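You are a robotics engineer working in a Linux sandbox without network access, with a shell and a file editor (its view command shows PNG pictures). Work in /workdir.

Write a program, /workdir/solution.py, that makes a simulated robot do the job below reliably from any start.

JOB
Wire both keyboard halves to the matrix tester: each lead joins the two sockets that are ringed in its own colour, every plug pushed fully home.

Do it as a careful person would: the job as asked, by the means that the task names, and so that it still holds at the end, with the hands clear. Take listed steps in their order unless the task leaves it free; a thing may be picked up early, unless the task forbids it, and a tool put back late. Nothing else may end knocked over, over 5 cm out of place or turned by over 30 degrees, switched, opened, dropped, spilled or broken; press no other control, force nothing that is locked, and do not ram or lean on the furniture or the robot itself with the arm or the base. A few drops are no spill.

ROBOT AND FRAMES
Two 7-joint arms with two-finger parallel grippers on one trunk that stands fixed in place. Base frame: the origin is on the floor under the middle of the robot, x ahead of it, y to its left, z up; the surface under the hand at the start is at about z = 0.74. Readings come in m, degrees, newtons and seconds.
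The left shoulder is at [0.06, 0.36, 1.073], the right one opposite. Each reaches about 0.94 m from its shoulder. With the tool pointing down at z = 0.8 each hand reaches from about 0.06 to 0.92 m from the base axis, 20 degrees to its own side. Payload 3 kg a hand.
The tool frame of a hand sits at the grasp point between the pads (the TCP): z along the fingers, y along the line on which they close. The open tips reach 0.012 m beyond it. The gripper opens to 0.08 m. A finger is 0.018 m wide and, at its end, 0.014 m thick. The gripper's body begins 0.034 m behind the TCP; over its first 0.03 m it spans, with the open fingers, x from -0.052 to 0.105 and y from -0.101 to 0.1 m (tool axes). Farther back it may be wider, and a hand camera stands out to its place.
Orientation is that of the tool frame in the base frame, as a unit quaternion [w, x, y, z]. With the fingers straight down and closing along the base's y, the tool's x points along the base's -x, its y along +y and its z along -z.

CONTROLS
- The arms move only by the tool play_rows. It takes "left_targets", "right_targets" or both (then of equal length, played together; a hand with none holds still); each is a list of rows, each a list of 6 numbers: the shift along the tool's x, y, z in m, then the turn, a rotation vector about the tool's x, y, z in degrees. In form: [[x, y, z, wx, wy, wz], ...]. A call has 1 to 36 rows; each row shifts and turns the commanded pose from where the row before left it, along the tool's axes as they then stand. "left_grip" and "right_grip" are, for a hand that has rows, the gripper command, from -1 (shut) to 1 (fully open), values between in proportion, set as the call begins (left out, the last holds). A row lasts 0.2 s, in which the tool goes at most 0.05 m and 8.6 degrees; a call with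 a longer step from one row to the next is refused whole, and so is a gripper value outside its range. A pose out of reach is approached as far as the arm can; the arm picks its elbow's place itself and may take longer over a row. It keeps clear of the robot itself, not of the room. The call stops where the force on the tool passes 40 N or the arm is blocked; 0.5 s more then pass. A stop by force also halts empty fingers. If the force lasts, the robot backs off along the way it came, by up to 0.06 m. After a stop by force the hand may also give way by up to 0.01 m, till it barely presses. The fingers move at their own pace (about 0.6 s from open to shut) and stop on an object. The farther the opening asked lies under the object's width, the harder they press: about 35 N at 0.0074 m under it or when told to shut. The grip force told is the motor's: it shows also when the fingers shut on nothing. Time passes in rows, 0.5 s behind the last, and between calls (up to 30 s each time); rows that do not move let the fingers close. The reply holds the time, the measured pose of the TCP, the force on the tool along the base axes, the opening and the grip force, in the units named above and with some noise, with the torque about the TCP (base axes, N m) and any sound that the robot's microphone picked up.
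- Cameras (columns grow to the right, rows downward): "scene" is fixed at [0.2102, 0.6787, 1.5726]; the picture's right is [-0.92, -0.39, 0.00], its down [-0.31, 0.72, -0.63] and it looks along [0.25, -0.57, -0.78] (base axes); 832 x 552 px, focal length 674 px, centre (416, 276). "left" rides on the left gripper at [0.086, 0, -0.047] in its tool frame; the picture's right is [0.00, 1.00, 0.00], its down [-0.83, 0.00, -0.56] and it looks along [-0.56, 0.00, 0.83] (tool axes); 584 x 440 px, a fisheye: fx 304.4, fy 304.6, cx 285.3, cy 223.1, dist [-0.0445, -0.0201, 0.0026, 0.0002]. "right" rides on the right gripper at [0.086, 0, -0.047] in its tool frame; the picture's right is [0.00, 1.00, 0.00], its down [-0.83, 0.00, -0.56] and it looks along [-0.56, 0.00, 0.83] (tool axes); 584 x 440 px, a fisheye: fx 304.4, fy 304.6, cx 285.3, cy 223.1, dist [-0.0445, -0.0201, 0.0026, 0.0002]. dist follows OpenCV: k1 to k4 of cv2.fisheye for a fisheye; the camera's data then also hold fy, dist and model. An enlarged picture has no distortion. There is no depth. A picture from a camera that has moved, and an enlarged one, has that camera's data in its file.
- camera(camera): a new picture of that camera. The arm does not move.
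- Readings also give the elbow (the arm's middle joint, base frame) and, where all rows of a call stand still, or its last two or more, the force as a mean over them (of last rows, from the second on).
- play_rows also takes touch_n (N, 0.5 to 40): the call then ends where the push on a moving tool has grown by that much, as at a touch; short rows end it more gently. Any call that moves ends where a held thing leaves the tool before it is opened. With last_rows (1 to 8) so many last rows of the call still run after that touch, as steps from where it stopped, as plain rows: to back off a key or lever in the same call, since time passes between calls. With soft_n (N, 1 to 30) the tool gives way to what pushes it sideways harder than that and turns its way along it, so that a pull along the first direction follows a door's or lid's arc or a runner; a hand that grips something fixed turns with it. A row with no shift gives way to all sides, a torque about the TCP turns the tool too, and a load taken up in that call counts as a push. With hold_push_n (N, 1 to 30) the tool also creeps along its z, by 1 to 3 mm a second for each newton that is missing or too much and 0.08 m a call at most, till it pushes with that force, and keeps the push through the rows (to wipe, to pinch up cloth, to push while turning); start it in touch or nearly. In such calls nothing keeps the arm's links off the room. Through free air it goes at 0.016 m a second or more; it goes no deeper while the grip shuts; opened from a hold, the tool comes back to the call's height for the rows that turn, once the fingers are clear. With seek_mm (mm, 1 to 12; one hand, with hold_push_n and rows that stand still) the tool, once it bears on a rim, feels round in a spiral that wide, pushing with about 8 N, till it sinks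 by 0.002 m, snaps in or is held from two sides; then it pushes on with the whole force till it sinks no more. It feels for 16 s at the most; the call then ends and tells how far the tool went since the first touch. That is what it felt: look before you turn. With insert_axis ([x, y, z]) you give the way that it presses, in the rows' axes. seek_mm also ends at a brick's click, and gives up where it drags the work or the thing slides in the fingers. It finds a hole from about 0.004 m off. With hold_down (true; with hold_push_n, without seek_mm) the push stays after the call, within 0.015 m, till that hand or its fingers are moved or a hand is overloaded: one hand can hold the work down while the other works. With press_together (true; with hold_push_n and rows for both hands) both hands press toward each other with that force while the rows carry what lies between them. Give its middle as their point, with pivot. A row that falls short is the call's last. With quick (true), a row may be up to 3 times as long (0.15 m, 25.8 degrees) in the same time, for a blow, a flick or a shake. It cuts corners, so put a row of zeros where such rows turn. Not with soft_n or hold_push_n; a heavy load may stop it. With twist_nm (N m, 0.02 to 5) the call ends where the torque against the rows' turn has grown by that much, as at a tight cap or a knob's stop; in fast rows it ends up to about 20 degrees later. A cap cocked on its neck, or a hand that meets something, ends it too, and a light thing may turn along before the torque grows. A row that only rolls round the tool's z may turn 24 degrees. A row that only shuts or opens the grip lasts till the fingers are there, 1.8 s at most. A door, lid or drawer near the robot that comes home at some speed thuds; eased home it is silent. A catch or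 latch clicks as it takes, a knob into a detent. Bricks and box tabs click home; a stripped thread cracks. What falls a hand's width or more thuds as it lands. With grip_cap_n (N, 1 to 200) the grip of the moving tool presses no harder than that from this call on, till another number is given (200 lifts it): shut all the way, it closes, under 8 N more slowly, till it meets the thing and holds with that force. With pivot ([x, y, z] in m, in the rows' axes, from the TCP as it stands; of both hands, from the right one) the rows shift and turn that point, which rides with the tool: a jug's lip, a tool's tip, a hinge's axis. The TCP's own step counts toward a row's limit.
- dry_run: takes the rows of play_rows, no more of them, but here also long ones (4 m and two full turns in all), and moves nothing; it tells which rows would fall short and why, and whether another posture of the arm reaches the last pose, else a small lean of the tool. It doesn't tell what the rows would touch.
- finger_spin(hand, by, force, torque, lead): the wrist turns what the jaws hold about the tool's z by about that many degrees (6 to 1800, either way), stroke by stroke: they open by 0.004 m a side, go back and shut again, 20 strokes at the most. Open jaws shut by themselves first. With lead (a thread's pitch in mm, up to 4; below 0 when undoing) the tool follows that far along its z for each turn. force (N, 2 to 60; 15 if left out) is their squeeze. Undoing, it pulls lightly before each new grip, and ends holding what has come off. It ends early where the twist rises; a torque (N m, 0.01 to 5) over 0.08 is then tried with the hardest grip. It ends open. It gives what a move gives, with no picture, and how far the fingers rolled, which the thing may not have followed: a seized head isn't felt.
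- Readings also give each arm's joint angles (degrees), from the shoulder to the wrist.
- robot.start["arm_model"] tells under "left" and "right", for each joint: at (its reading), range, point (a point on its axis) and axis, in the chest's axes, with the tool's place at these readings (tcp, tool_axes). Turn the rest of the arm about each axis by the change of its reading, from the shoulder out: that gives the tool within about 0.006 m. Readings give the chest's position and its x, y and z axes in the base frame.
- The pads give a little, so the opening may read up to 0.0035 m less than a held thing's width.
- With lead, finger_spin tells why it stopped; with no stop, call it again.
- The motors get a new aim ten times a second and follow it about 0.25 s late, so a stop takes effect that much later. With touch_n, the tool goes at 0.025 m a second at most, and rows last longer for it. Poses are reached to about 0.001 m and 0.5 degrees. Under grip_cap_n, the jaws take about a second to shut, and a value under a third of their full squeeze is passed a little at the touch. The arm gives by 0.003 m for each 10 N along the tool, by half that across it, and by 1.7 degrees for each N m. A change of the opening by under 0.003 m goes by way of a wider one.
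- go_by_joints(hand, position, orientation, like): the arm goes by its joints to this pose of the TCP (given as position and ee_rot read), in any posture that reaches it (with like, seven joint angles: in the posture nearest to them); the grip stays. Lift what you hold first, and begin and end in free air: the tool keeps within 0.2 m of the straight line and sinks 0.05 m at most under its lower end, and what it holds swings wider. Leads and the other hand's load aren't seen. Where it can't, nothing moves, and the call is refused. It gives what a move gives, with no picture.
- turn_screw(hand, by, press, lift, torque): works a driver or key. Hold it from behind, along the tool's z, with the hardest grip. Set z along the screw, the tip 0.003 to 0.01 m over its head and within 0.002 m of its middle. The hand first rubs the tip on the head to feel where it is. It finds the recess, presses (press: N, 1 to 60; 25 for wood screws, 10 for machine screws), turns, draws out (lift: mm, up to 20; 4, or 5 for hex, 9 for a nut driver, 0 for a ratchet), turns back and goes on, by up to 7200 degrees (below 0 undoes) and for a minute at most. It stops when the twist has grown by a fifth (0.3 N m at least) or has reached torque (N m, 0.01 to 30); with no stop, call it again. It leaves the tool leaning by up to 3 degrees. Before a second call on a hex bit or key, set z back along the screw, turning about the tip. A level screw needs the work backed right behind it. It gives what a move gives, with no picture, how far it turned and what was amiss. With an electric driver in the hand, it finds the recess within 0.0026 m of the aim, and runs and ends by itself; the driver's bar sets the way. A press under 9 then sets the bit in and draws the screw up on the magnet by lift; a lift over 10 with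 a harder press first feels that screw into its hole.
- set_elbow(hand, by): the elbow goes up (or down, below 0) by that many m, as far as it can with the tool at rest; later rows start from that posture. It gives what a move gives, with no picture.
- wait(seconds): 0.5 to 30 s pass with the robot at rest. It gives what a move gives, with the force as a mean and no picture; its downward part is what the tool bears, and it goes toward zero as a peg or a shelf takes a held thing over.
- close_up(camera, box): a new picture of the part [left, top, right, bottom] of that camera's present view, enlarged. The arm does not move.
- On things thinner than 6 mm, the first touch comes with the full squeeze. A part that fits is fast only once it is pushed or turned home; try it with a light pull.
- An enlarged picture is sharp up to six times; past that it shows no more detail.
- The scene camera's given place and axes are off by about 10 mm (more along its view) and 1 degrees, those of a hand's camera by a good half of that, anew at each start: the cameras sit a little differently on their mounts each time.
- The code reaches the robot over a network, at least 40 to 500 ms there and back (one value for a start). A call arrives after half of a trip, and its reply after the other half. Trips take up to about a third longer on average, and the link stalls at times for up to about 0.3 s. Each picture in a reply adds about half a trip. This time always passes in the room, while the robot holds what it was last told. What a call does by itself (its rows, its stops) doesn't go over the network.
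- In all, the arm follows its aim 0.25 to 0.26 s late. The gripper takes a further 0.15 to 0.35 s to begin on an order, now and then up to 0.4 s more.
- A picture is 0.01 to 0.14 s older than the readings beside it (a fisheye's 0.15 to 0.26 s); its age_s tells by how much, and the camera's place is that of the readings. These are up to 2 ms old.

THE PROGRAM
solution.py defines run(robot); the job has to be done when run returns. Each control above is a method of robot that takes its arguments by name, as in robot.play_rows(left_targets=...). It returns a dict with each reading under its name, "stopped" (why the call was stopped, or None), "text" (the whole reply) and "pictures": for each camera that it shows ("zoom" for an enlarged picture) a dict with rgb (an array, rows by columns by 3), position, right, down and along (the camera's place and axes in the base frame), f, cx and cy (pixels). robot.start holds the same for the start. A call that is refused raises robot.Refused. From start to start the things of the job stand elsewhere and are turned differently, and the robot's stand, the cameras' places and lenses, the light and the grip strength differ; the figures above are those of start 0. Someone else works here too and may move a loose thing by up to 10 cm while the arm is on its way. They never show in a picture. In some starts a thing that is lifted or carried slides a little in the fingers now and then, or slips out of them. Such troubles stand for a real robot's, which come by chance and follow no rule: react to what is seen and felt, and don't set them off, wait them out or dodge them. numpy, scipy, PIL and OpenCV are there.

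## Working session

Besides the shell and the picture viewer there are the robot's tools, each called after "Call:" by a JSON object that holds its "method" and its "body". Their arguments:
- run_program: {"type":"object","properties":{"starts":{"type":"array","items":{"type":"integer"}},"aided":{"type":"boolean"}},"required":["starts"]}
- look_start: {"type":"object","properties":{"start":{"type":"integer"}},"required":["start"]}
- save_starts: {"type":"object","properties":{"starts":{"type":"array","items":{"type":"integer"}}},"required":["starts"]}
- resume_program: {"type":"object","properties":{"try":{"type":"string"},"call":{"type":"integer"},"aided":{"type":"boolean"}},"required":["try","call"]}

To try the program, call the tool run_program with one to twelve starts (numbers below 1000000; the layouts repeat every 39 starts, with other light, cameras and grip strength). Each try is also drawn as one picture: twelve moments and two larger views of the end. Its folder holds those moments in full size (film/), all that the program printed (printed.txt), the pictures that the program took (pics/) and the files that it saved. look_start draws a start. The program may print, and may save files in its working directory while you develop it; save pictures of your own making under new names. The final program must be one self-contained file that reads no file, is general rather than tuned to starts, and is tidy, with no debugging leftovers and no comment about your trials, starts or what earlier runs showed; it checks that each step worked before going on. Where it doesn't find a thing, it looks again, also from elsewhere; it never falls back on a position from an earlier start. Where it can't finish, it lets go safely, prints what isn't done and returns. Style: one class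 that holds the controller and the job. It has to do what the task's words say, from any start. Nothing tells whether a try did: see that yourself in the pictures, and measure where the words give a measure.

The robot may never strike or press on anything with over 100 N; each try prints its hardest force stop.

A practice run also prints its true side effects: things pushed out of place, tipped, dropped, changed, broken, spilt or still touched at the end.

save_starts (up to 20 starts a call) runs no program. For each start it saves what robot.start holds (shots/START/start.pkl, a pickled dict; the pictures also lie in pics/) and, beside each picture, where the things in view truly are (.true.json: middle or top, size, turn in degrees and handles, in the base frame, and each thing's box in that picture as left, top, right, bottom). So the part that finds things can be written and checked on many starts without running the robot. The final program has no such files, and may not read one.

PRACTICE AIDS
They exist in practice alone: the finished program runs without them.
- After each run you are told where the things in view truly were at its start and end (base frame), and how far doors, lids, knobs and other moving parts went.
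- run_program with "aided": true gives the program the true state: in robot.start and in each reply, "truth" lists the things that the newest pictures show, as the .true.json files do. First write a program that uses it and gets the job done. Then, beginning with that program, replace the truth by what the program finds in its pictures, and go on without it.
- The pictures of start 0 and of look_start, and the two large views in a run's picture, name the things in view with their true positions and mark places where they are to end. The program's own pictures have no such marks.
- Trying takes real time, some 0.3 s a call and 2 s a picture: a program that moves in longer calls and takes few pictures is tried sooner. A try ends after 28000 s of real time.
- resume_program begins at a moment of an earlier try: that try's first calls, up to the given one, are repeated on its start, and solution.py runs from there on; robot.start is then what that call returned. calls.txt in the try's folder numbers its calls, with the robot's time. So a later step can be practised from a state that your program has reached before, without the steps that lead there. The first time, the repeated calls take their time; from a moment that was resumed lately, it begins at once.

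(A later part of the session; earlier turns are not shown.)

```bash
cd /workdir && ls && wc -l src/* && cat src/a_head.py src/b_vision.py
```

```text
__pycache__
body.py
build.sh
devlib.py
exp.py
left_cal0.npy
lib.py
mont.py
off.py
patchcols.npy
pics
rec.py
right_cal0.npy
runs
shots
solution.py
src
src_v1
start0
t1.py
t10.py
t11.py
t12.py
t13.py
t14.py
t15.py
t16.py
t17.py
t18.py
t19.py
t2.py
t20.py
t3.py
t4.py
t5.py
t6.py
t7.py
t8.py
t9.py
view
   75 src/a_head.py
  347 src/b_vision.py
  141 src/c_plan.py
  464 src/d_job.py
   95 src/z_dev.py
 1122 total
"""Wire both keyboard halves to the matrix tester.

Each hand camera finds the row of sockets and calibrates itself on it.  Each lead is then
lifted clear by one plug, laid down with its other plug on a free spot, and plugged in one end
after the other.  Lengths are in metres and angles in degrees.  A pose is a position of the TCP
with the tool's (yaw, pitch, roll).  Bench coordinates are (u, d, h): to the left along the row
of sockets from its middle, out from the boxes' front, and up from the table.
"""
import contextlib
import itertools
from types import SimpleNamespace as Record

import cv2
import numpy as np
from scipy import ndimage
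from scipy.optimize import least_squares, linear_sum_assignment
from scipy.spatial.transform import Rotation

# The robot.
SIDE = {"left": 1, "right": -1}
SHOULDER = np.array([0.06, 0.36, 1.073])
WRIST_BACK, WRIST_ASIDE, SHORTEST_ARM, LONGEST_ARM = 0.207, 0.088, 0.22, 0.712
WRIST_MIDDLE, WRIST_RANGE = -45, 164
STIFFNESS = 3300
CAMERA_IN_TOOL = np.array([0.086, 0.0, -0.047])
FINGER_TIP, FINGER_WIDTH, FINGER_THICKNESS = 0.012, 0.018, 0.014
# Points on the palm, the block before it, the camera and the fingers, in the tool frame.
UNDERSIDE = np.array(
    [(x, y, -0.034) for x in (-0.022, 0.022) for y in np.linspace(-0.102, 0.102, 35)]
    + [(x, y, -0.046) for x in (-0.052, -0.04) for y in (-0.022, 0, 0.022)]
    + [(x, y, -0.036) for x in (0.07, 0.112) for y in (-0.016, 0.016)]
    + [(x, side * y, z) for x in (-0.009, 0.009) for side in (-1, 1)
       for y, z in ((0.01, 0.012), (0.024, 0.012), (0.026, -0.006), (0.037, -0.025))])
UP = np.array([0.0, 0.0, 1.0])

# The tester and the two fixtures.
TABLE_Z = 0.74
SOCKET_U = np.array([315, 279, 243, 207, 129, 93, 57, 21,
                     -21, -57, -93, -129, -207, -243, -279, -315]) / 1000
SOCKET_H, RING_RADIUS = 0.038, 0.012
BOX_H, BOX_U, LABEL_D = 0.058, 0.342, -0.0105
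KEYS_H, KEYS_U, KEYS_D = 0.077, 0.185, -0.03
WALL_U = -0.595

# The leads.  A plug's nose is the front of its barrel, where the pin begins.
PIN, BARREL, BARREL_RADIUS, CABLE_RADIUS = 0.014, 0.026, 0.0059, 0.0018
# A plug's edges as seen from behind: (distance behind the nose, radius, turn toward the camera).
FRONT_ARC = [(0.001, BARREL_RADIUS, turn) for turn in (15, 30, 45, 58, 70, 83)]
SLEEVE_FOOT = [(0.028, 0.0038, turn) for turn in (20, 40, 60, 80)]
REAR_OUTLINE = [(0.024, BARREL_RADIUS, 0), (0.0255, BARREL_RADIUS, 0), (0.026, BARREL_RADIUS, -12),
                (0.0325, 0.0032, 0), (0.034, 0.003, 0), (0.0355, 0.0028, 0)]
COLOURS = ("red", "orange", "yellow", "green", "blue", "purple", "pink", "white")
WHITE = COLOURS.index("white")
# Their (R, G, B) as multiples of the table's colour, up to brightness.
TINTS = np.array([[3.0, 1, 0.9], [2.05, 1, 0.41], [1.34, 1, 0.27], [0.52, 1, 0.57],
                  [0.66, 1, 1.62], [1.68, 1, 1.82], [1.82, 1, 1.13], [1.15, 1, 0.895]])
PLUG_MATCH, HELD_MATCH = 0.63, 0.45

# The way of working.
PARKED = np.array([0.40, 0.38, 1.08, 0, 0, 0])
OPENING, GRIP_BEHIND_NOSE, SHORTEST_NOSE = 0.019, 0.016, 0.012
SHALLOWEST_GRIP, SOUND_GRIP = 0.001, 0.0045
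TRAVEL_H, HANG_H, STANDOFF = 0.10, 0.40, 0.036
LANDING_REACH, TAIL_REACH, LOOPS_D = 0.335, 0.282, 0.2
# The TCP while a hanging lead is laid down: (distance from where its tail lands, height).
LAYING = [(0.08, HANG_H), (0.12, 0.30), (0.20, 0.24), (0.27, 0.17), (0.32, 0.11)]
# Looks at the rings: the camera's (bearing, dip, distance) and the tool's (yaw, pitch).
RING_LOOKS = [(0, 45, 0.25, 0, 0), (30, 55, 0.22, 75, -10), (0, 35, 0.2, 0, 25),
              (0, 40, 0.17, 0, 10), (-30, 55, 0.22, -75, -10), (0, 55, 0.22, 0, -20)]
# Looks at the table: the camera's (u, d), with u counted toward the hand's own side.
TABLE_LOOKS = [(0.2, 0.17), (0.02, 0.21), (0.36, 0.13)]
# Where the pin is tried, one place after the other: (aside, up) from the socket's middle.
HOLE_SEARCH = [(0, 0), (0, 0), (0, 0.0015), (0, -0.0015), (0.0015, 0), (-0.0015, 0)]
# Parts of a hand camera's picture.
BETWEEN_FINGERS, FOUR_SOCKETS = [198, 245, 373, 420], [160, 180, 410, 330]


# ---------------------------------------------------------------------------- geometry

def unit(vectors):
    return vectors / np.maximum(np.linalg.norm(vectors, axis=-1, keepdims=True), 1e-12)


def heading(yaw, climb=0.0):
    """The unit vector(s) of a compass direction and a climb."""
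    yaw, climb = np.broadcast_arrays(np.radians(yaw), np.radians(climb))
    return np.stack([np.cos(yaw) * np.cos(climb), np.sin(yaw) * np.cos(climb), np.sin(climb)], -1)


def bearing(vector):
    return np.degrees(np.arctan2(vector[1], vector[0]))


def wrap(angle):
    return (angle + 180) % 360 - 180


def tool_axes(angles):
    """At zero the fingers point down with the camera toward the robot; pitch leans them ahead."""
    yaw, pitch, roll = angles
    return Rotation.from_euler("ZXY", [yaw, roll, 180 - pitch], degrees=True).as_matrix()


def grid(*ranges):
    """All combinations of the given values, one to a row."""
    return np.stack(np.meshgrid(*ranges, indexing="ij"), -1).reshape(-1, len(ranges))


def spread(half, step):
    return step * np.arange(-round(half / step), round(half / step) + 1)


def to_base(bench, u, d, h=0.0):
    u, d, h = (np.asarray(value, float)[..., None] for value in (u, d, h))
    return bench.origin + u * heading(bench.yaw + 90) - d * heading(bench.yaw) + h * UP


def to_bench(bench, points):
    offset = points - bench.origin
    return offset @ heading(bench.yaw + 90), -offset @ heading(bench.yaw), offset @ UP


# ---------------------------------------------------------------------------- cameras

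def make_view(picture, mount):
    """A picture with its camera; mount corrects the camera's given place (shift, then turn)."""
    axes = Rotation.from_matrix(np.transpose([picture[k] for k in ("right", "down", "along")]))
    return Record(rgb=picture["rgb"],
                  position=np.asarray(picture["position"]) + axes.apply(mount[:3]),
                  axes=(axes * Rotation.from_rotvec(mount[3:])).as_matrix(),
                  focal=np.array([picture["f"], picture.get("fy", picture["f"])]),
                  centre=np.array([picture["cx"], picture["cy"]]),
                  dist=picture["dist"] if picture.get("model") == "fisheye" else None)


def project(view, points):
    local = (points - view.position) @ view.axes
    if view.dist is None:
        scale = 1 / np.maximum(local[..., 2], 1e-6)
    else:
        off_axis = np.maximum(np.hypot(local[..., 0], local[..., 1]), 1e-9)
        angle = np.arctan2(off_axis, local[..., 2])
        scale = angle * np.polyval([*view.dist[::-1], 1], angle ** 2) / off_axis
    return local[..., :2] * scale[..., None] * view.focal + view.centre


def sample(view, image, points):
    """What an image of this view holds where it shows the points; zero outside of it."""
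    pixels = project(view, points).astype(np.float32).reshape(-1, 2)
    padded = np.pad(pixels, ((0, -len(pixels) % 1024), (0, 0))).reshape(-1, 1024, 2)
    values = cv2.remap(image, padded, None, cv2.INTER_LINEAR).reshape(-1, *image.shape[2:])
    return values[:len(pixels)].reshape(points.shape[:-1] + image.shape[2:])


# ---------------------------------------------------------------------------- colours

def chroma(rgb, table):
    """How a colour departs from the table's, whatever its brightness."""
    ratio = (rgb + 4) / (table + 4)
    return ratio / ratio.mean(-1, keepdims=True) - 1


TINT_CHROMA = (TINTS / TINTS.mean(-1, keepdims=True) - 1).astype(np.float32)


def lead_amounts(rgb, table, shade):
    """For each lead's colour, how fully each pixel shows it; shade is the table's light there."""
    tint = chroma(rgb, table).astype(np.float32)
    strength = np.linalg.norm(tint, axis=-1)
    agreement = unit(tint) @ unit(TINT_CHROMA).T
    amounts = np.clip(tint @ TINT_CHROMA.T / (TINT_CHROMA ** 2).sum(1) * 2.2 - 0.45, 0, 1)
    nearest = agreement[..., :WHITE].argmax(-1)
    for colour in range(WHITE):
        amounts[..., colour] *= (nearest == colour) & (strength > 0.13)
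    light = (rgb / table).min(-1) / shade
    coloured = cv2.dilate(amounts[..., :WHITE].max(-1), np.ones((3, 3)))
    amounts[..., WHITE] *= (np.clip((light - 0.8) / 0.3, 0, 1) * (strength < 0.25)
                            * (agreement[..., WHITE] > 0.75) * (coloured < 0.5))
    amounts[rgb.max(-1) < 14] = 0
    return np.ascontiguousarray(np.moveaxis(amounts, -1, 0))


def table_shade(rgb, table):
    """How brightly the table is lit around each pixel."""
    light = cv2.resize((rgb / table).mean(-1).astype(np.float32), None, fx=1 / 8, fy=1 / 8,
                       interpolation=cv2.INTER_AREA)
    tint = cv2.resize(np.linalg.norm(chroma(cv2.blur(rgb, (3, 3)), table), axis=-1),
                      light.shape[::-1], interpolation=cv2.INTER_AREA)
    bare = (tint < 0.07).astype(np.float32)
    usual = np.median(light[bare > 0]) if bare.any() else np.median(light)
    bare *= light > 0.45 * usual
    blurred = [cv2.GaussianBlur(a, (0, 0), 3) for a in (light * bare, bare)]
    return cv2.resize((blurred[0] + 0.02 * usual) / (blurred[1] + 0.02), rgb.shape[1::-1])


def read_colours(view, table):
    """Adds to a view the leads' colours, the bare table and the light on a scale of ratios."""
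    view.light = np.log(cv2.GaussianBlur(view.rgb, (0, 0), 1) + 15)
    rgb = cv2.GaussianBlur(view.rgb, (0, 0), 0.6 if view.dist is not None else 1.2)
    shade = table_shade(rgb, table)
    view.leads = lead_amounts(rgb, table, shade)
    light = (rgb / table).mean(-1) / shade
    tint = np.linalg.norm(chroma(cv2.blur(rgb, (3, 3)), table), axis=-1)
    view.bare = ((tint < 0.09) & (light > 0.5) & (light < 1.25)).astype(np.float32)
    return view


# ---------------------------------------------------------------------------- sockets

def find_bench(view):
    """The row of coloured labels on the dark boxes gives the sockets' rough place, or None."""
    xs, ys = np.arange(1.0, 0.35, -0.002), np.arange(0.7, -0.7, -0.002)
    points = grid(xs, ys, [TABLE_Z + BOX_H]).reshape(len(xs), len(ys), 3)
    light = np.log(sample(view, view.rgb, points).max(-1) + 8)
    label = cv2.erode(cv2.blur(light, (3, 1)), np.ones((3, 7)))
    beside, behind = cv2.blur(light, (3, 5)), cv2.blur(light, (11, 1))
    around = np.maximum.reduce([np.roll(beside, 9, 1), np.roll(beside, -9, 1),
                                np.roll(behind, 7, 0)])
    contrast = cv2.dilate(np.clip(label - around, 0, 0.7), np.ones((3, 3)))
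    contrast = cv2.GaussianBlur(contrast, (0, 0), 1)
    best, bench = 4.0, None
    for yaw in spread(25, 0.5):
        shifts = np.round(SOCKET_U[:, None] * heading(yaw + 90)[:2] / 0.002).astype(int)
        total = sum(np.roll(contrast, shift, (0, 1)) for shift in shifts)
        if total.max() > best:
            best = total.max()
            origin = points.reshape(-1, 3)[total.argmax()] + LABEL_D * heading(yaw) - BOX_H * UP
            bench = Record(origin=origin, yaw=yaw)
    return bench


def fit_ring(view, centre, yaw, search):
    """The true centre and the colour of the ring that is expected at centre, or None."""
    across = heading(yaw + 90)
    turns = np.linspace(0, 2 * np.pi, 48, endpoint=False)
    spokes = np.cos(turns)[:, None] * across + np.sin(turns)[:, None] * UP
    light = np.log(view.rgb.max(-1) + 5)
    places = centre + grid(*[spread(search, 0.001)] * 2) @ np.array([across, UP])
    inside, outside = (sample(view, light, places[:, None] + radius * spokes).mean(-1)
                       for radius in (RING_RADIUS - 0.002, RING_RADIUS + 0.002))
    centre = places[np.argmax(inside - outside)]
    radii = RING_RADIUS + spread(0.004, 0.0001)
    model = np.c_[np.cos(turns), np.sin(turns), np.ones(len(turns))]
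    for _ in range(2):
        values = sample(view, view.rgb, centre + spokes[:, None] * radii[:, None])
        colour, face = np.median(values[:, :10], (0, 1)), np.median(values[:, -10:], (0, 1))
        step = colour - face
        if step.max() < 8:
            return None
        edge = radii[0] + 0.0001 * (np.clip((values - face) @ step / (step @ step), 0, 1).sum(1)
                                    - 0.5)
        good = np.ones(len(turns), bool)
        for _ in range(3):
            fit = np.linalg.lstsq(model[good], edge[good], rcond=None)[0]
            miss = np.abs(edge - model @ fit)
            good = miss < max(3.5 * np.median(miss), 1e-4)
        centre = centre + fit[0] * across + fit[1] * UP
    if np.sqrt(np.mean(miss ** 2)) > 0.0005 or abs(fit[2] - RING_RADIUS) > 0.0015:
        return None
    return Record(centre=centre, colour=colour)


def calibrate(pictures, bench, socket_u):
    """Fits the bench and a camera's mount to the rings at socket_u in that camera's pictures.
    Also gives the colours in which each ring was seen."""
    def unpack(x):
        bench = Record(origin=x[:3], yaw=np.degrees(x[3]))
        return (bench, to_base(bench, socket_u, 0, SOCKET_H),
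                [make_view(picture, x[4:]) for picture in pictures])

    def misses(x):
        _, centres, views = unpack(x)
        expected = np.array([project(view, centres) for view in views])
        return np.r_[(expected[seen] - pixels).ravel(), 20 * x[4:]]

    x = np.r_[bench.origin, np.radians(bench.yaw), np.zeros(6)]
    for search in (0.016, 0.005, 0.002):
        bench, centres, views = unpack(x)
        rings = [[fit_ring(view, centre, bench.yaw, search) for centre in centres]
                 for view in views]
        seen = np.array([[ring is not None for ring in row] for row in rings])
        pixels = np.reshape([project(view, ring.centre) for view, row in zip(views, rings)
                             for ring in row if ring], (-1, 2))
        result = least_squares(misses, x, loss="soft_l1", f_scale=0.3, x_scale=1e-3)
        x = result.x
    seen[seen.copy()] = np.hypot(*result.fun[:-6].reshape(-1, 2).T) < 1
    colours = [[rings[row][column].colour for row in np.flatnonzero(seen[:, column])]
               for column in range(len(socket_u))]
    return unpack(x)[0], x[4:], colours


# ---------------------------------------------------------------------------- plugs

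def plug_points(view, noses, axes, stations, margin):
    """The stations, each on either side of each plug, moved outward by margin."""
    sight = unit(view.position - noses + axes * BARREL / 2)
    side = unit(np.cross(axes, sight))
    top = np.cross(side, axes) * np.where((sight * axes).sum(-1, keepdims=True) < 0, 1, -1)
    back, radius, turn = np.array([(back, radius, either) for back, radius, turn in stations
                                   for either in (turn, 180 - turn)]).T[..., None]
    rim = np.cos(np.radians(turn)) * side[:, None] + np.sin(np.radians(turn)) * top[:, None]
    return noses[:, None] - back * axes[:, None] + np.maximum(radius + margin, 0) * rim


def plug_match(view, colour, middles, axes, margin):
    """Near 1 where a plug of that colour fills the outline and ends at it."""
    def along_outline(margin):
        stations = [(back, BARREL_RADIUS, 0) for back in np.linspace(0.003, 0.023, 5)]
        stations += [(-margin, BARREL_RADIUS, turn) for turn in (25, 45, 65)]
        stations += [(BARREL + margin, BARREL_RADIUS, turn) for turn in (-15, -35)]
        stations += [(0.032, 0.0033, 0), (0.035, 0.0029, 0), (0.04, CABLE_RADIUS, 0),
                     (0.045, CABLE_RADIUS, 0)]
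        points = plug_points(view, middles + axes * BARREL / 2, axes, stations, margin)
        return sample(view, view.leads[colour], points).mean(-1)

    return along_outline(-margin) - along_outline(margin)


def fit_plug(view, colour, middle, yaw, search, turn):
    """Fits a plug that lies on the table near the given middle of its barrel."""
    for half, step, half_turn, turn_step, margin in ((search, 0.002, turn, 10, 0.002),
                                                     (0.002, 0.001, 8, 4, 0.0015),
                                                     (0.0008, 0.0004, 3, 1.5, 0.001)):
        tries = grid(spread(half, step), spread(half, step), [0], spread(half_turn, turn_step))
        scores = plug_match(view, colour, middle + tries[:, :3], heading(yaw + tries[:, 3]), margin)
        best = tries[scores.argmax()]
        middle, yaw = middle + best[:3], wrap(yaw + best[3])
    match = plug_match(view, colour, middle[None], heading([yaw]), 0.002)[0]
    return Record(colour=colour, middle=middle, yaw=yaw, match=match)


def edge_strength(view, noses, axes, margin, width):
    """How sharply a close view changes across each of a plug's edges, moved outward by margin."""
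    inside, outside = (
        sample(view, view.light, plug_points(view, noses, axes, FRONT_ARC + SLEEVE_FOOT
                                             + REAR_OUTLINE, margin + offset))
        for offset in (-width, width))
    brighter = 1.7 * np.maximum((inside - outside).max(-1), 0)
    arcs = np.arange(brighter.shape[1]) < 2 * len(FRONT_ARC + SLEEVE_FOOT)
    return np.where(arcs, brighter, np.linalg.norm(inside - outside, axis=-1))


def fit_held(view, nose, axis):
    """Fits the plug between the fingers: first its two ends, then all of its edges."""
    side = unit(np.cross(axis, UP))
    frame = np.array([axis, side, np.cross(side, axis)])
    doubt = np.array([0.004, 0.001, 0.003, 0.04, 0.2])

    def posed(x):
        return (nose + x[:3] @ frame)[None], unit(axis + x[3:] @ frame[1:])[None]

    def ends(noses, axes):
        return noses - np.array([FRONT_ARC[0], SLEEVE_FOOT[0]])[:, :1] * axes

    def pixels(x, margin=0.0):
        return project(view, plug_points(view, *posed(x), FRONT_ARC + SLEEVE_FOOT + REAR_OUTLINE,
                                         margin)[0])

    across = np.array([side, np.cross(side, unit(nose - view.position))])
    shifts = grid(spread(0.0016, 0.0002), spread(0.01, 0.00015)) @ across
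    strength = edge_strength(view, nose + shifts, np.tile(axis, (len(shifts), 1)), 0, 0.00015)
    parts = np.split(np.sqrt(np.minimum(strength, 0.6)), [2 * len(FRONT_ARC)], axis=1)
    seen = project(view, ends(nose, axis) + shifts[[part.mean(1).argmax() for part in parts]])
    x = least_squares(lambda x: np.r_[(project(view, ends(*posed(x))) - seen).ravel(), x / doubt],
                      np.zeros(5), x_scale=doubt).x
    for reach in (0.0007, 0.0004):
        margins = spread(reach, 0.00004)
        strength = np.array([edge_strength(view, *posed(x), m, 0.0001)[0] for m in margins])
        spots = np.array([pixels(x, margin) for margin in margins])
        seen = spots[strength.argmax(0), np.arange(spots.shape[1])]
        weight = np.clip(strength.max(0) / 0.12, 0, 1)
        normals = unit(spots[-1] - spots[0]) * weight[:, None] / 1.3
        result = least_squares(lambda x: np.r_[((pixels(x) - seen) * normals).sum(1), x / doubt],
                               x, loss="cauchy", x_scale=doubt)
        x = result.x
    return Record(nose=posed(x)[0][0], axis=posed(x)[1][0],
                  match=np.mean(weight * (np.abs(result.fun[:-5]) < 1.3)))


def seat_gap(view, socket, yaw):
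    """How far the nose of the plug in a socket stands off from it; None if no plug is there."""
    tries = grid(np.arange(-0.002, PIN, 0.0002), spread(0.001, 0.00025))
    noses = socket.centre + tries @ heading(yaw + np.array([180, 90]))
    axes = np.tile(heading(yaw), (len(noses), 1))
    strength = edge_strength(view, noses, axes, 0, 0.0003)
    best = np.sqrt(np.minimum(strength, 0.6)).mean(1).argmax()
    body = noses[best] - np.arange(0.02, 0.034, 0.001)[:, None] * heading(yaw)
    return tries[best, 0] if sample(view, view.leads[socket.colour], body).mean() > 0.5 else None


def make_chart(view, bench, u, d):
    """The table from above at a pixel a millimetre, between the limits u and d."""
    us, ds = np.arange(*u, 0.001), np.arange(*d, 0.001)
    points = to_base(bench, us[None], ds[:, None], 0.004)
    leads = np.array([sample(view, amount, points) for amount in view.leads])
    taken = (sample(view, view.bare, points) < 0.5).astype(np.uint8)
    disc = cv2.getStructuringElement(cv2.MORPH_ELLIPSE, (9, 9))
    return Record(view=view, bench=bench, us=us, ds=ds, points=points, leads=leads, taken=taken,
                  bulky=cv2.morphologyEx(taken, cv2.MORPH_OPEN, disc))


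def chart_at(chart, layer, points):
    """A layer's values under the points; beyond the chart's edge, those at the edge."""
    u, d, _ = to_bench(chart.bench, points)
    index = [(d - chart.ds[0]) * 1000, (u - chart.us[0]) * 1000]
    return ndimage.map_coordinates(layer, index, order=0, mode="nearest")


def find_plugs(chart, colour):
    """The plugs of one colour that lie on the charted part of the table, best first."""
    blobs = cv2.GaussianBlur(chart.leads[colour], (0, 0), 4.5)
    peaks = np.argwhere((blobs == cv2.dilate(blobs, np.ones((15, 15)))) & (blobs > 0.42))
    plugs = []
    for row, column in sorted(peaks, key=lambda peak: -blobs[tuple(peak)])[:14]:
        middle = to_base(chart.bench, chart.us[column], chart.ds[row], BARREL_RADIUS)
        plugs.append(fit_plug(chart.view, colour, middle, 0, 0.008, 180))
    kept = []
    for plug in sorted(plugs, key=lambda plug: -plug.match):
        if plug.match > PLUG_MATCH and all(np.linalg.norm(plug.middle - other.middle) > 0.012
                                           for other in kept):
            kept.append(plug)
    return kept
```

```bash
cd /workdir && cat src/c_plan.py && cat t12.py off.py
```

```text
# ---------------------------------------------------------------------------- planning

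def make_rows(start, poses, step, turn=8.0):
    """Rows that lead from the start through the poses in straight lines."""
    path = [start]
    for pose in poses:
        change = pose - path[-1]
        count = np.ceil(max(np.linalg.norm(change[:3]) / step, np.abs(change[3:]).sum() / turn))
        path.extend(np.linspace(path[-1], pose, max(int(count), 1) + 1)[1:])
    rows = []
    for before, after in zip(path, path[1:]):
        back = tool_axes(before[3:]).T
        spin = Rotation.from_matrix(back @ tool_axes(after[3:])).as_rotvec(degrees=True)
        rows.append(np.r_[back @ (after - before)[:3], spin].tolist())
    return rows


def shifted(pose, shift):
    return np.r_[pose[:3] + shift, pose[3:]]


def look_pose(camera, yaw, pitch):
    """The pose that puts the hand's camera at the given place."""
    return np.r_[camera - tool_axes((yaw, pitch, 0)) @ CAMERA_IN_TOOL, yaw, pitch, 0]


def strain(hand, pose):
    """How awkward a pose is for an arm: zero if easy, infinite if surely out of reach."""
    fingers = tool_axes(pose[3:])[:, 2]
    arm = pose[:3] - WRIST_BACK * fingers - SHOULDER * [1, SIDE[hand], 1]
    outward = unit(arm * [1, 1, 0])
    length = np.linalg.norm(arm - WRIST_ASIDE * unit(outward - (outward @ fingers) * fingers))
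    twist = abs(SIDE[hand] * (pose[3] - bearing(arm)) - WRIST_MIDDLE) - WRIST_RANGE
    if not SHORTEST_ARM < length < LONGEST_ARM or twist > 25:
        return np.inf
    return (150 * max(length - LONGEST_ARM + 0.025, 0) + 30 * max(SHORTEST_ARM + 0.06 - length, 0)
            + 0.1 * max(twist + 10, 0))


def gripper_room(bench, pose, seated_u):
    """How far the gripper can sink from a pose before it nears a box, a key or a seated plug."""
    u, d, h = to_bench(bench, pose[:3] + UNDERSIDE @ tool_axes(pose[3:]).T)
    over_box = (np.abs(u) < BOX_U + 0.003) & (d < 0.003)
    over_keys = over_box & (np.abs(u) > KEYS_U) & (d < KEYS_D)
    over_plug = (np.abs(u[:, None] - seated_u) < 0.008).any(1) & (d < 0.04)
    tops = [np.inf, KEYS_H + 0.004, BOX_H + 0.0003, SOCKET_H + BARREL_RADIUS + 0.002]
    return np.min(h - np.select([u < WALL_U, over_keys, over_box, over_plug], tops, -np.inf))


def clutter(chart, plug):
    """What else lies where the fingers take a plug: (a cable beside it, something in the way)."""
    def most(layer, sideways):
        spots = grid(np.arange(-0.013, 0.0075, 0.001), np.r_[-sideways, sideways])
        points = plug.middle + spots @ heading(plug.yaw + np.array([0, 90]))
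        return chart_at(chart, layer, points).sum()

    others = np.delete(chart.leads, plug.colour, 0).max(0) > 0.5
    beside = np.arange(0.0105, 0.025, 0.001)
    return (most(others, np.arange(0.006, 0.025, 0.001)) + most(chart.taken, beside) > 12,
            most(chart.bulky, beside) > 25 or most(others, np.arange(0.0005, 0.004, 0.001)) > 16)


def grasp_pose(bench, plug, angles, seated_u):
    """The lowest pose for taking a lying plug, and how far the fingertips reach past its axis."""
    axes = tool_axes(angles)
    centre = plug.middle + (BARREL / 2 - GRIP_BEHIND_NOSE) * heading(plug.yaw)
    corner = np.abs(axes[2, :2]) @ [FINGER_WIDTH / 2, OPENING / 2 + FINGER_THICKNESS]
    depth = (BARREL_RADIUS - corner) / -axes[2, 2]
    pose = np.r_[centre + (depth - FINGER_TIP) * axes[:, 2], angles]
    lift = np.clip(-gripper_room(bench, pose, seated_u), 0, 1)
    return shifted(pose, lift * UP), depth - lift


def socket_pose(bench, socket, pitch, standoff=0.0):
    """The pose that holds a plug in the usual way with its nose this far before the socket."""
    angles = (bench.yaw, pitch, 0)
    centre = socket.centre - (standoff + GRIP_BEHIND_NOSE) * heading(bench.yaw)
    return np.r_[centre + (BARREL_RADIUS - FINGER_TIP) * tool_axes(angles)[:, 2], angles]


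def holds(bench, socket):
    """The hands and pitches with which a plug can be pushed into a socket, each with a cost."""
    for hand, pitch in itertools.product(SIDE, (0, 5, 10, 14)):
        cost = (0.1 * pitch + 1.5 * (hand != socket.hand)
                + strain(hand, socket_pose(bench, socket, pitch, -0.004)))
        if cost < np.inf:
            yield Record(hand=hand, pitch=pitch, cost=cost)


def grasps(bench, plug, socket, seated_u):
    """The ways to take a lying plug to a socket.  Near a box the hand rolls away from it."""
    away = np.sign(wrap(plug.yaw - bench.yaw))
    for hold in holds(bench, socket):
        pose, depth = None, SHALLOWEST_GRIP
        for roll in (0, 3, 6, 8, 9, 10, 11, 12):
            rolled = grasp_pose(bench, plug, (plug.yaw, hold.pitch, -away * roll), seated_u)
            if rolled[1] > depth:
                pose, depth = rolled
            elif pose is not None:
                break
        for turn in (-360, 0, 360) if pose is not None else ():
            turned = pose + [0, 0, 0, turn, 0, 0]
            cost = (hold.cost + strain(hold.hand, turned) + 1200 * max(SOUND_GRIP - depth, 0)
                    + 0.03 * max(abs(turned[3] - bench.yaw) - 150, 0))
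            if cost < np.inf:
                yield Record(hand=hold.hand, pose=turned, plug=plug, socket=socket, cost=cost)


def cheapest(options):
    return min(options, key=lambda option: option.cost, default=None)


def best_landing(chart, socket, seated_u):
    """Where to lay the tail of a lead that goes into this socket first, with a cost."""
    bench = chart.bench
    others = (np.delete(chart.leads, socket.colour, 0).max(0) > 0.5).astype(np.uint8)
    own = cv2.dilate(chart.leads[socket.colour], np.ones((9, 9))) > 0.3
    to_cable = ndimage.distance_transform_edt(1 - others) / 1000
    to_bulk = ndimage.distance_transform_edt((chart.bulky == 0) | own) / 1000
    start = to_base(bench, socket.u, STANDOFF + GRIP_BEHIND_NOSE, BARREL_RADIUS)
    side = np.sign(socket.mate.u - socket.u)
    best = Record(cost=np.inf)
    for yaw in bench.yaw + 180 - side * np.arange(30, 90, 2):
        landing = start + LANDING_REACH * heading(yaw)
        tail = start + TAIL_REACH * heading(yaw) - 0.015 * heading(bench.yaw)
        u, d, _ = to_bench(bench, landing)
        if abs(u) > BOX_U + 0.11 or not 0.07 < d < 0.26:
            continue
        around = tail + grid(*[spread(0.015, 0.0075)] * 2, [0])
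        cost = (100 * np.maximum(0.032 - chart_at(chart, to_cable, around), 0).mean()
                + 400 * np.maximum(0.04 - chart_at(chart, to_bulk, around), 0).mean()
                + sum(60 * max(0.07 - np.linalg.norm(tail - spot), 0) for spot in socket.tails))
        for aside in (-0.015, 0.015) if cost < best.cost else ():
            plug = Record(middle=tail + aside * heading(bench.yaw), yaw=bench.yaw + side * 92)
            grasp = cheapest(grasps(bench, plug, socket.mate, seated_u))
            cost += min(grasp.cost, 10) / 2 if grasp else 6
        if cost < best.cost:
            best = Record(cost=cost, point=landing, tail=tail, yaw=wrap(yaw + 180))
    return best
from off import *
from t6 import RIG
ORD=[1,0,3,2,0,1,2,3,4,5,6,7,5,4,7,6]
def fake(st):
    d=pickle.load(open(f'shots/{st}/start.pkl','rb')); fx,cy=RIG[st]
    w=Wiring(Record(start=d)); w.bench=Record(origin=np.array([fx,cy,0.74]),yaw=0)
    w.sockets=[Record(hand='left' if u>0 else 'right',u=u,centre=to_base(w.bench,u,0,SOCKET_H),seated=False,colour=c,tails=[]) for u,c in zip(SOCKET_U,ORD)]
    for a,b in itertools.permutations(w.sockets,2):
        if a.colour==b.colour: a.mate=b
    return w,d
if __name__=='__main__':
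  for st in (6,8,9,11,12,14,15,16,19):
    w,d=fake(st); b=w.bench
    for h in SIDE:
        p=dict(d['pictures'][h]); p['rgb']=p['rgb'].astype(np.float32); v=make_view(p,np.zeros(6))
        P=to_base(b,SIDE[h]*np.linspace(0.02,0.4,40)[None],np.linspace(0.03,0.2,30)[:,None]); c=sample(v,v.rgb,P).reshape(-1,3); T=np.median(c[c.max(1)>20],0)
        read_colours(v,T); ch=make_chart(v,b,sorted((-0.16*SIDE[h],0.58*SIDE[h])),(0.004,0.33))
        t=time.time(); C=sorted(w.choices(ch,[s for s in w.sockets if s.hand==h]),key=lambda g:g.cost); U={g.plug.colour for g in w.urgent(C)}
        s=''; seen=set()
        for g in C:
            if g.plug.colour in seen: continue
            seen.add(g.plug.colour); u,dd,_=to_bench(b,g.plug.middle); lu,ld,_=to_bench(b,g.landing.tail)
            s+=' | %s%s %.1f %s(%.0f,%.0f) p%.0f r%.0f s%.0f L%.1f(%.0f,%.0f)'%(COLOURS[g.plug.colour][:2],'!'*(g.plug.colour in U),g.cost,g.hand[0],u*100,dd*100,*g.pose[4:],g.socket.u*100,g.landing.cost,lu*100,ld*100)
        print(st,h[0],'%.0fs'%(time.time()-t),s)
import pickle,json,time,sys,glob,os
exec(open('/workdir/src/a_head.py').read()+open('/workdir/src/b_vision.py').read()+open('/workdir/src/c_plan.py').read()+open('/workdir/src/d_job.py').read())
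from mont import mont
def loadpic(png):
    d=json.load(open(png[:-4]+'.json')); d['rgb']=cv2.imread(png)[...,::-1].astype(np.float32); return d
```

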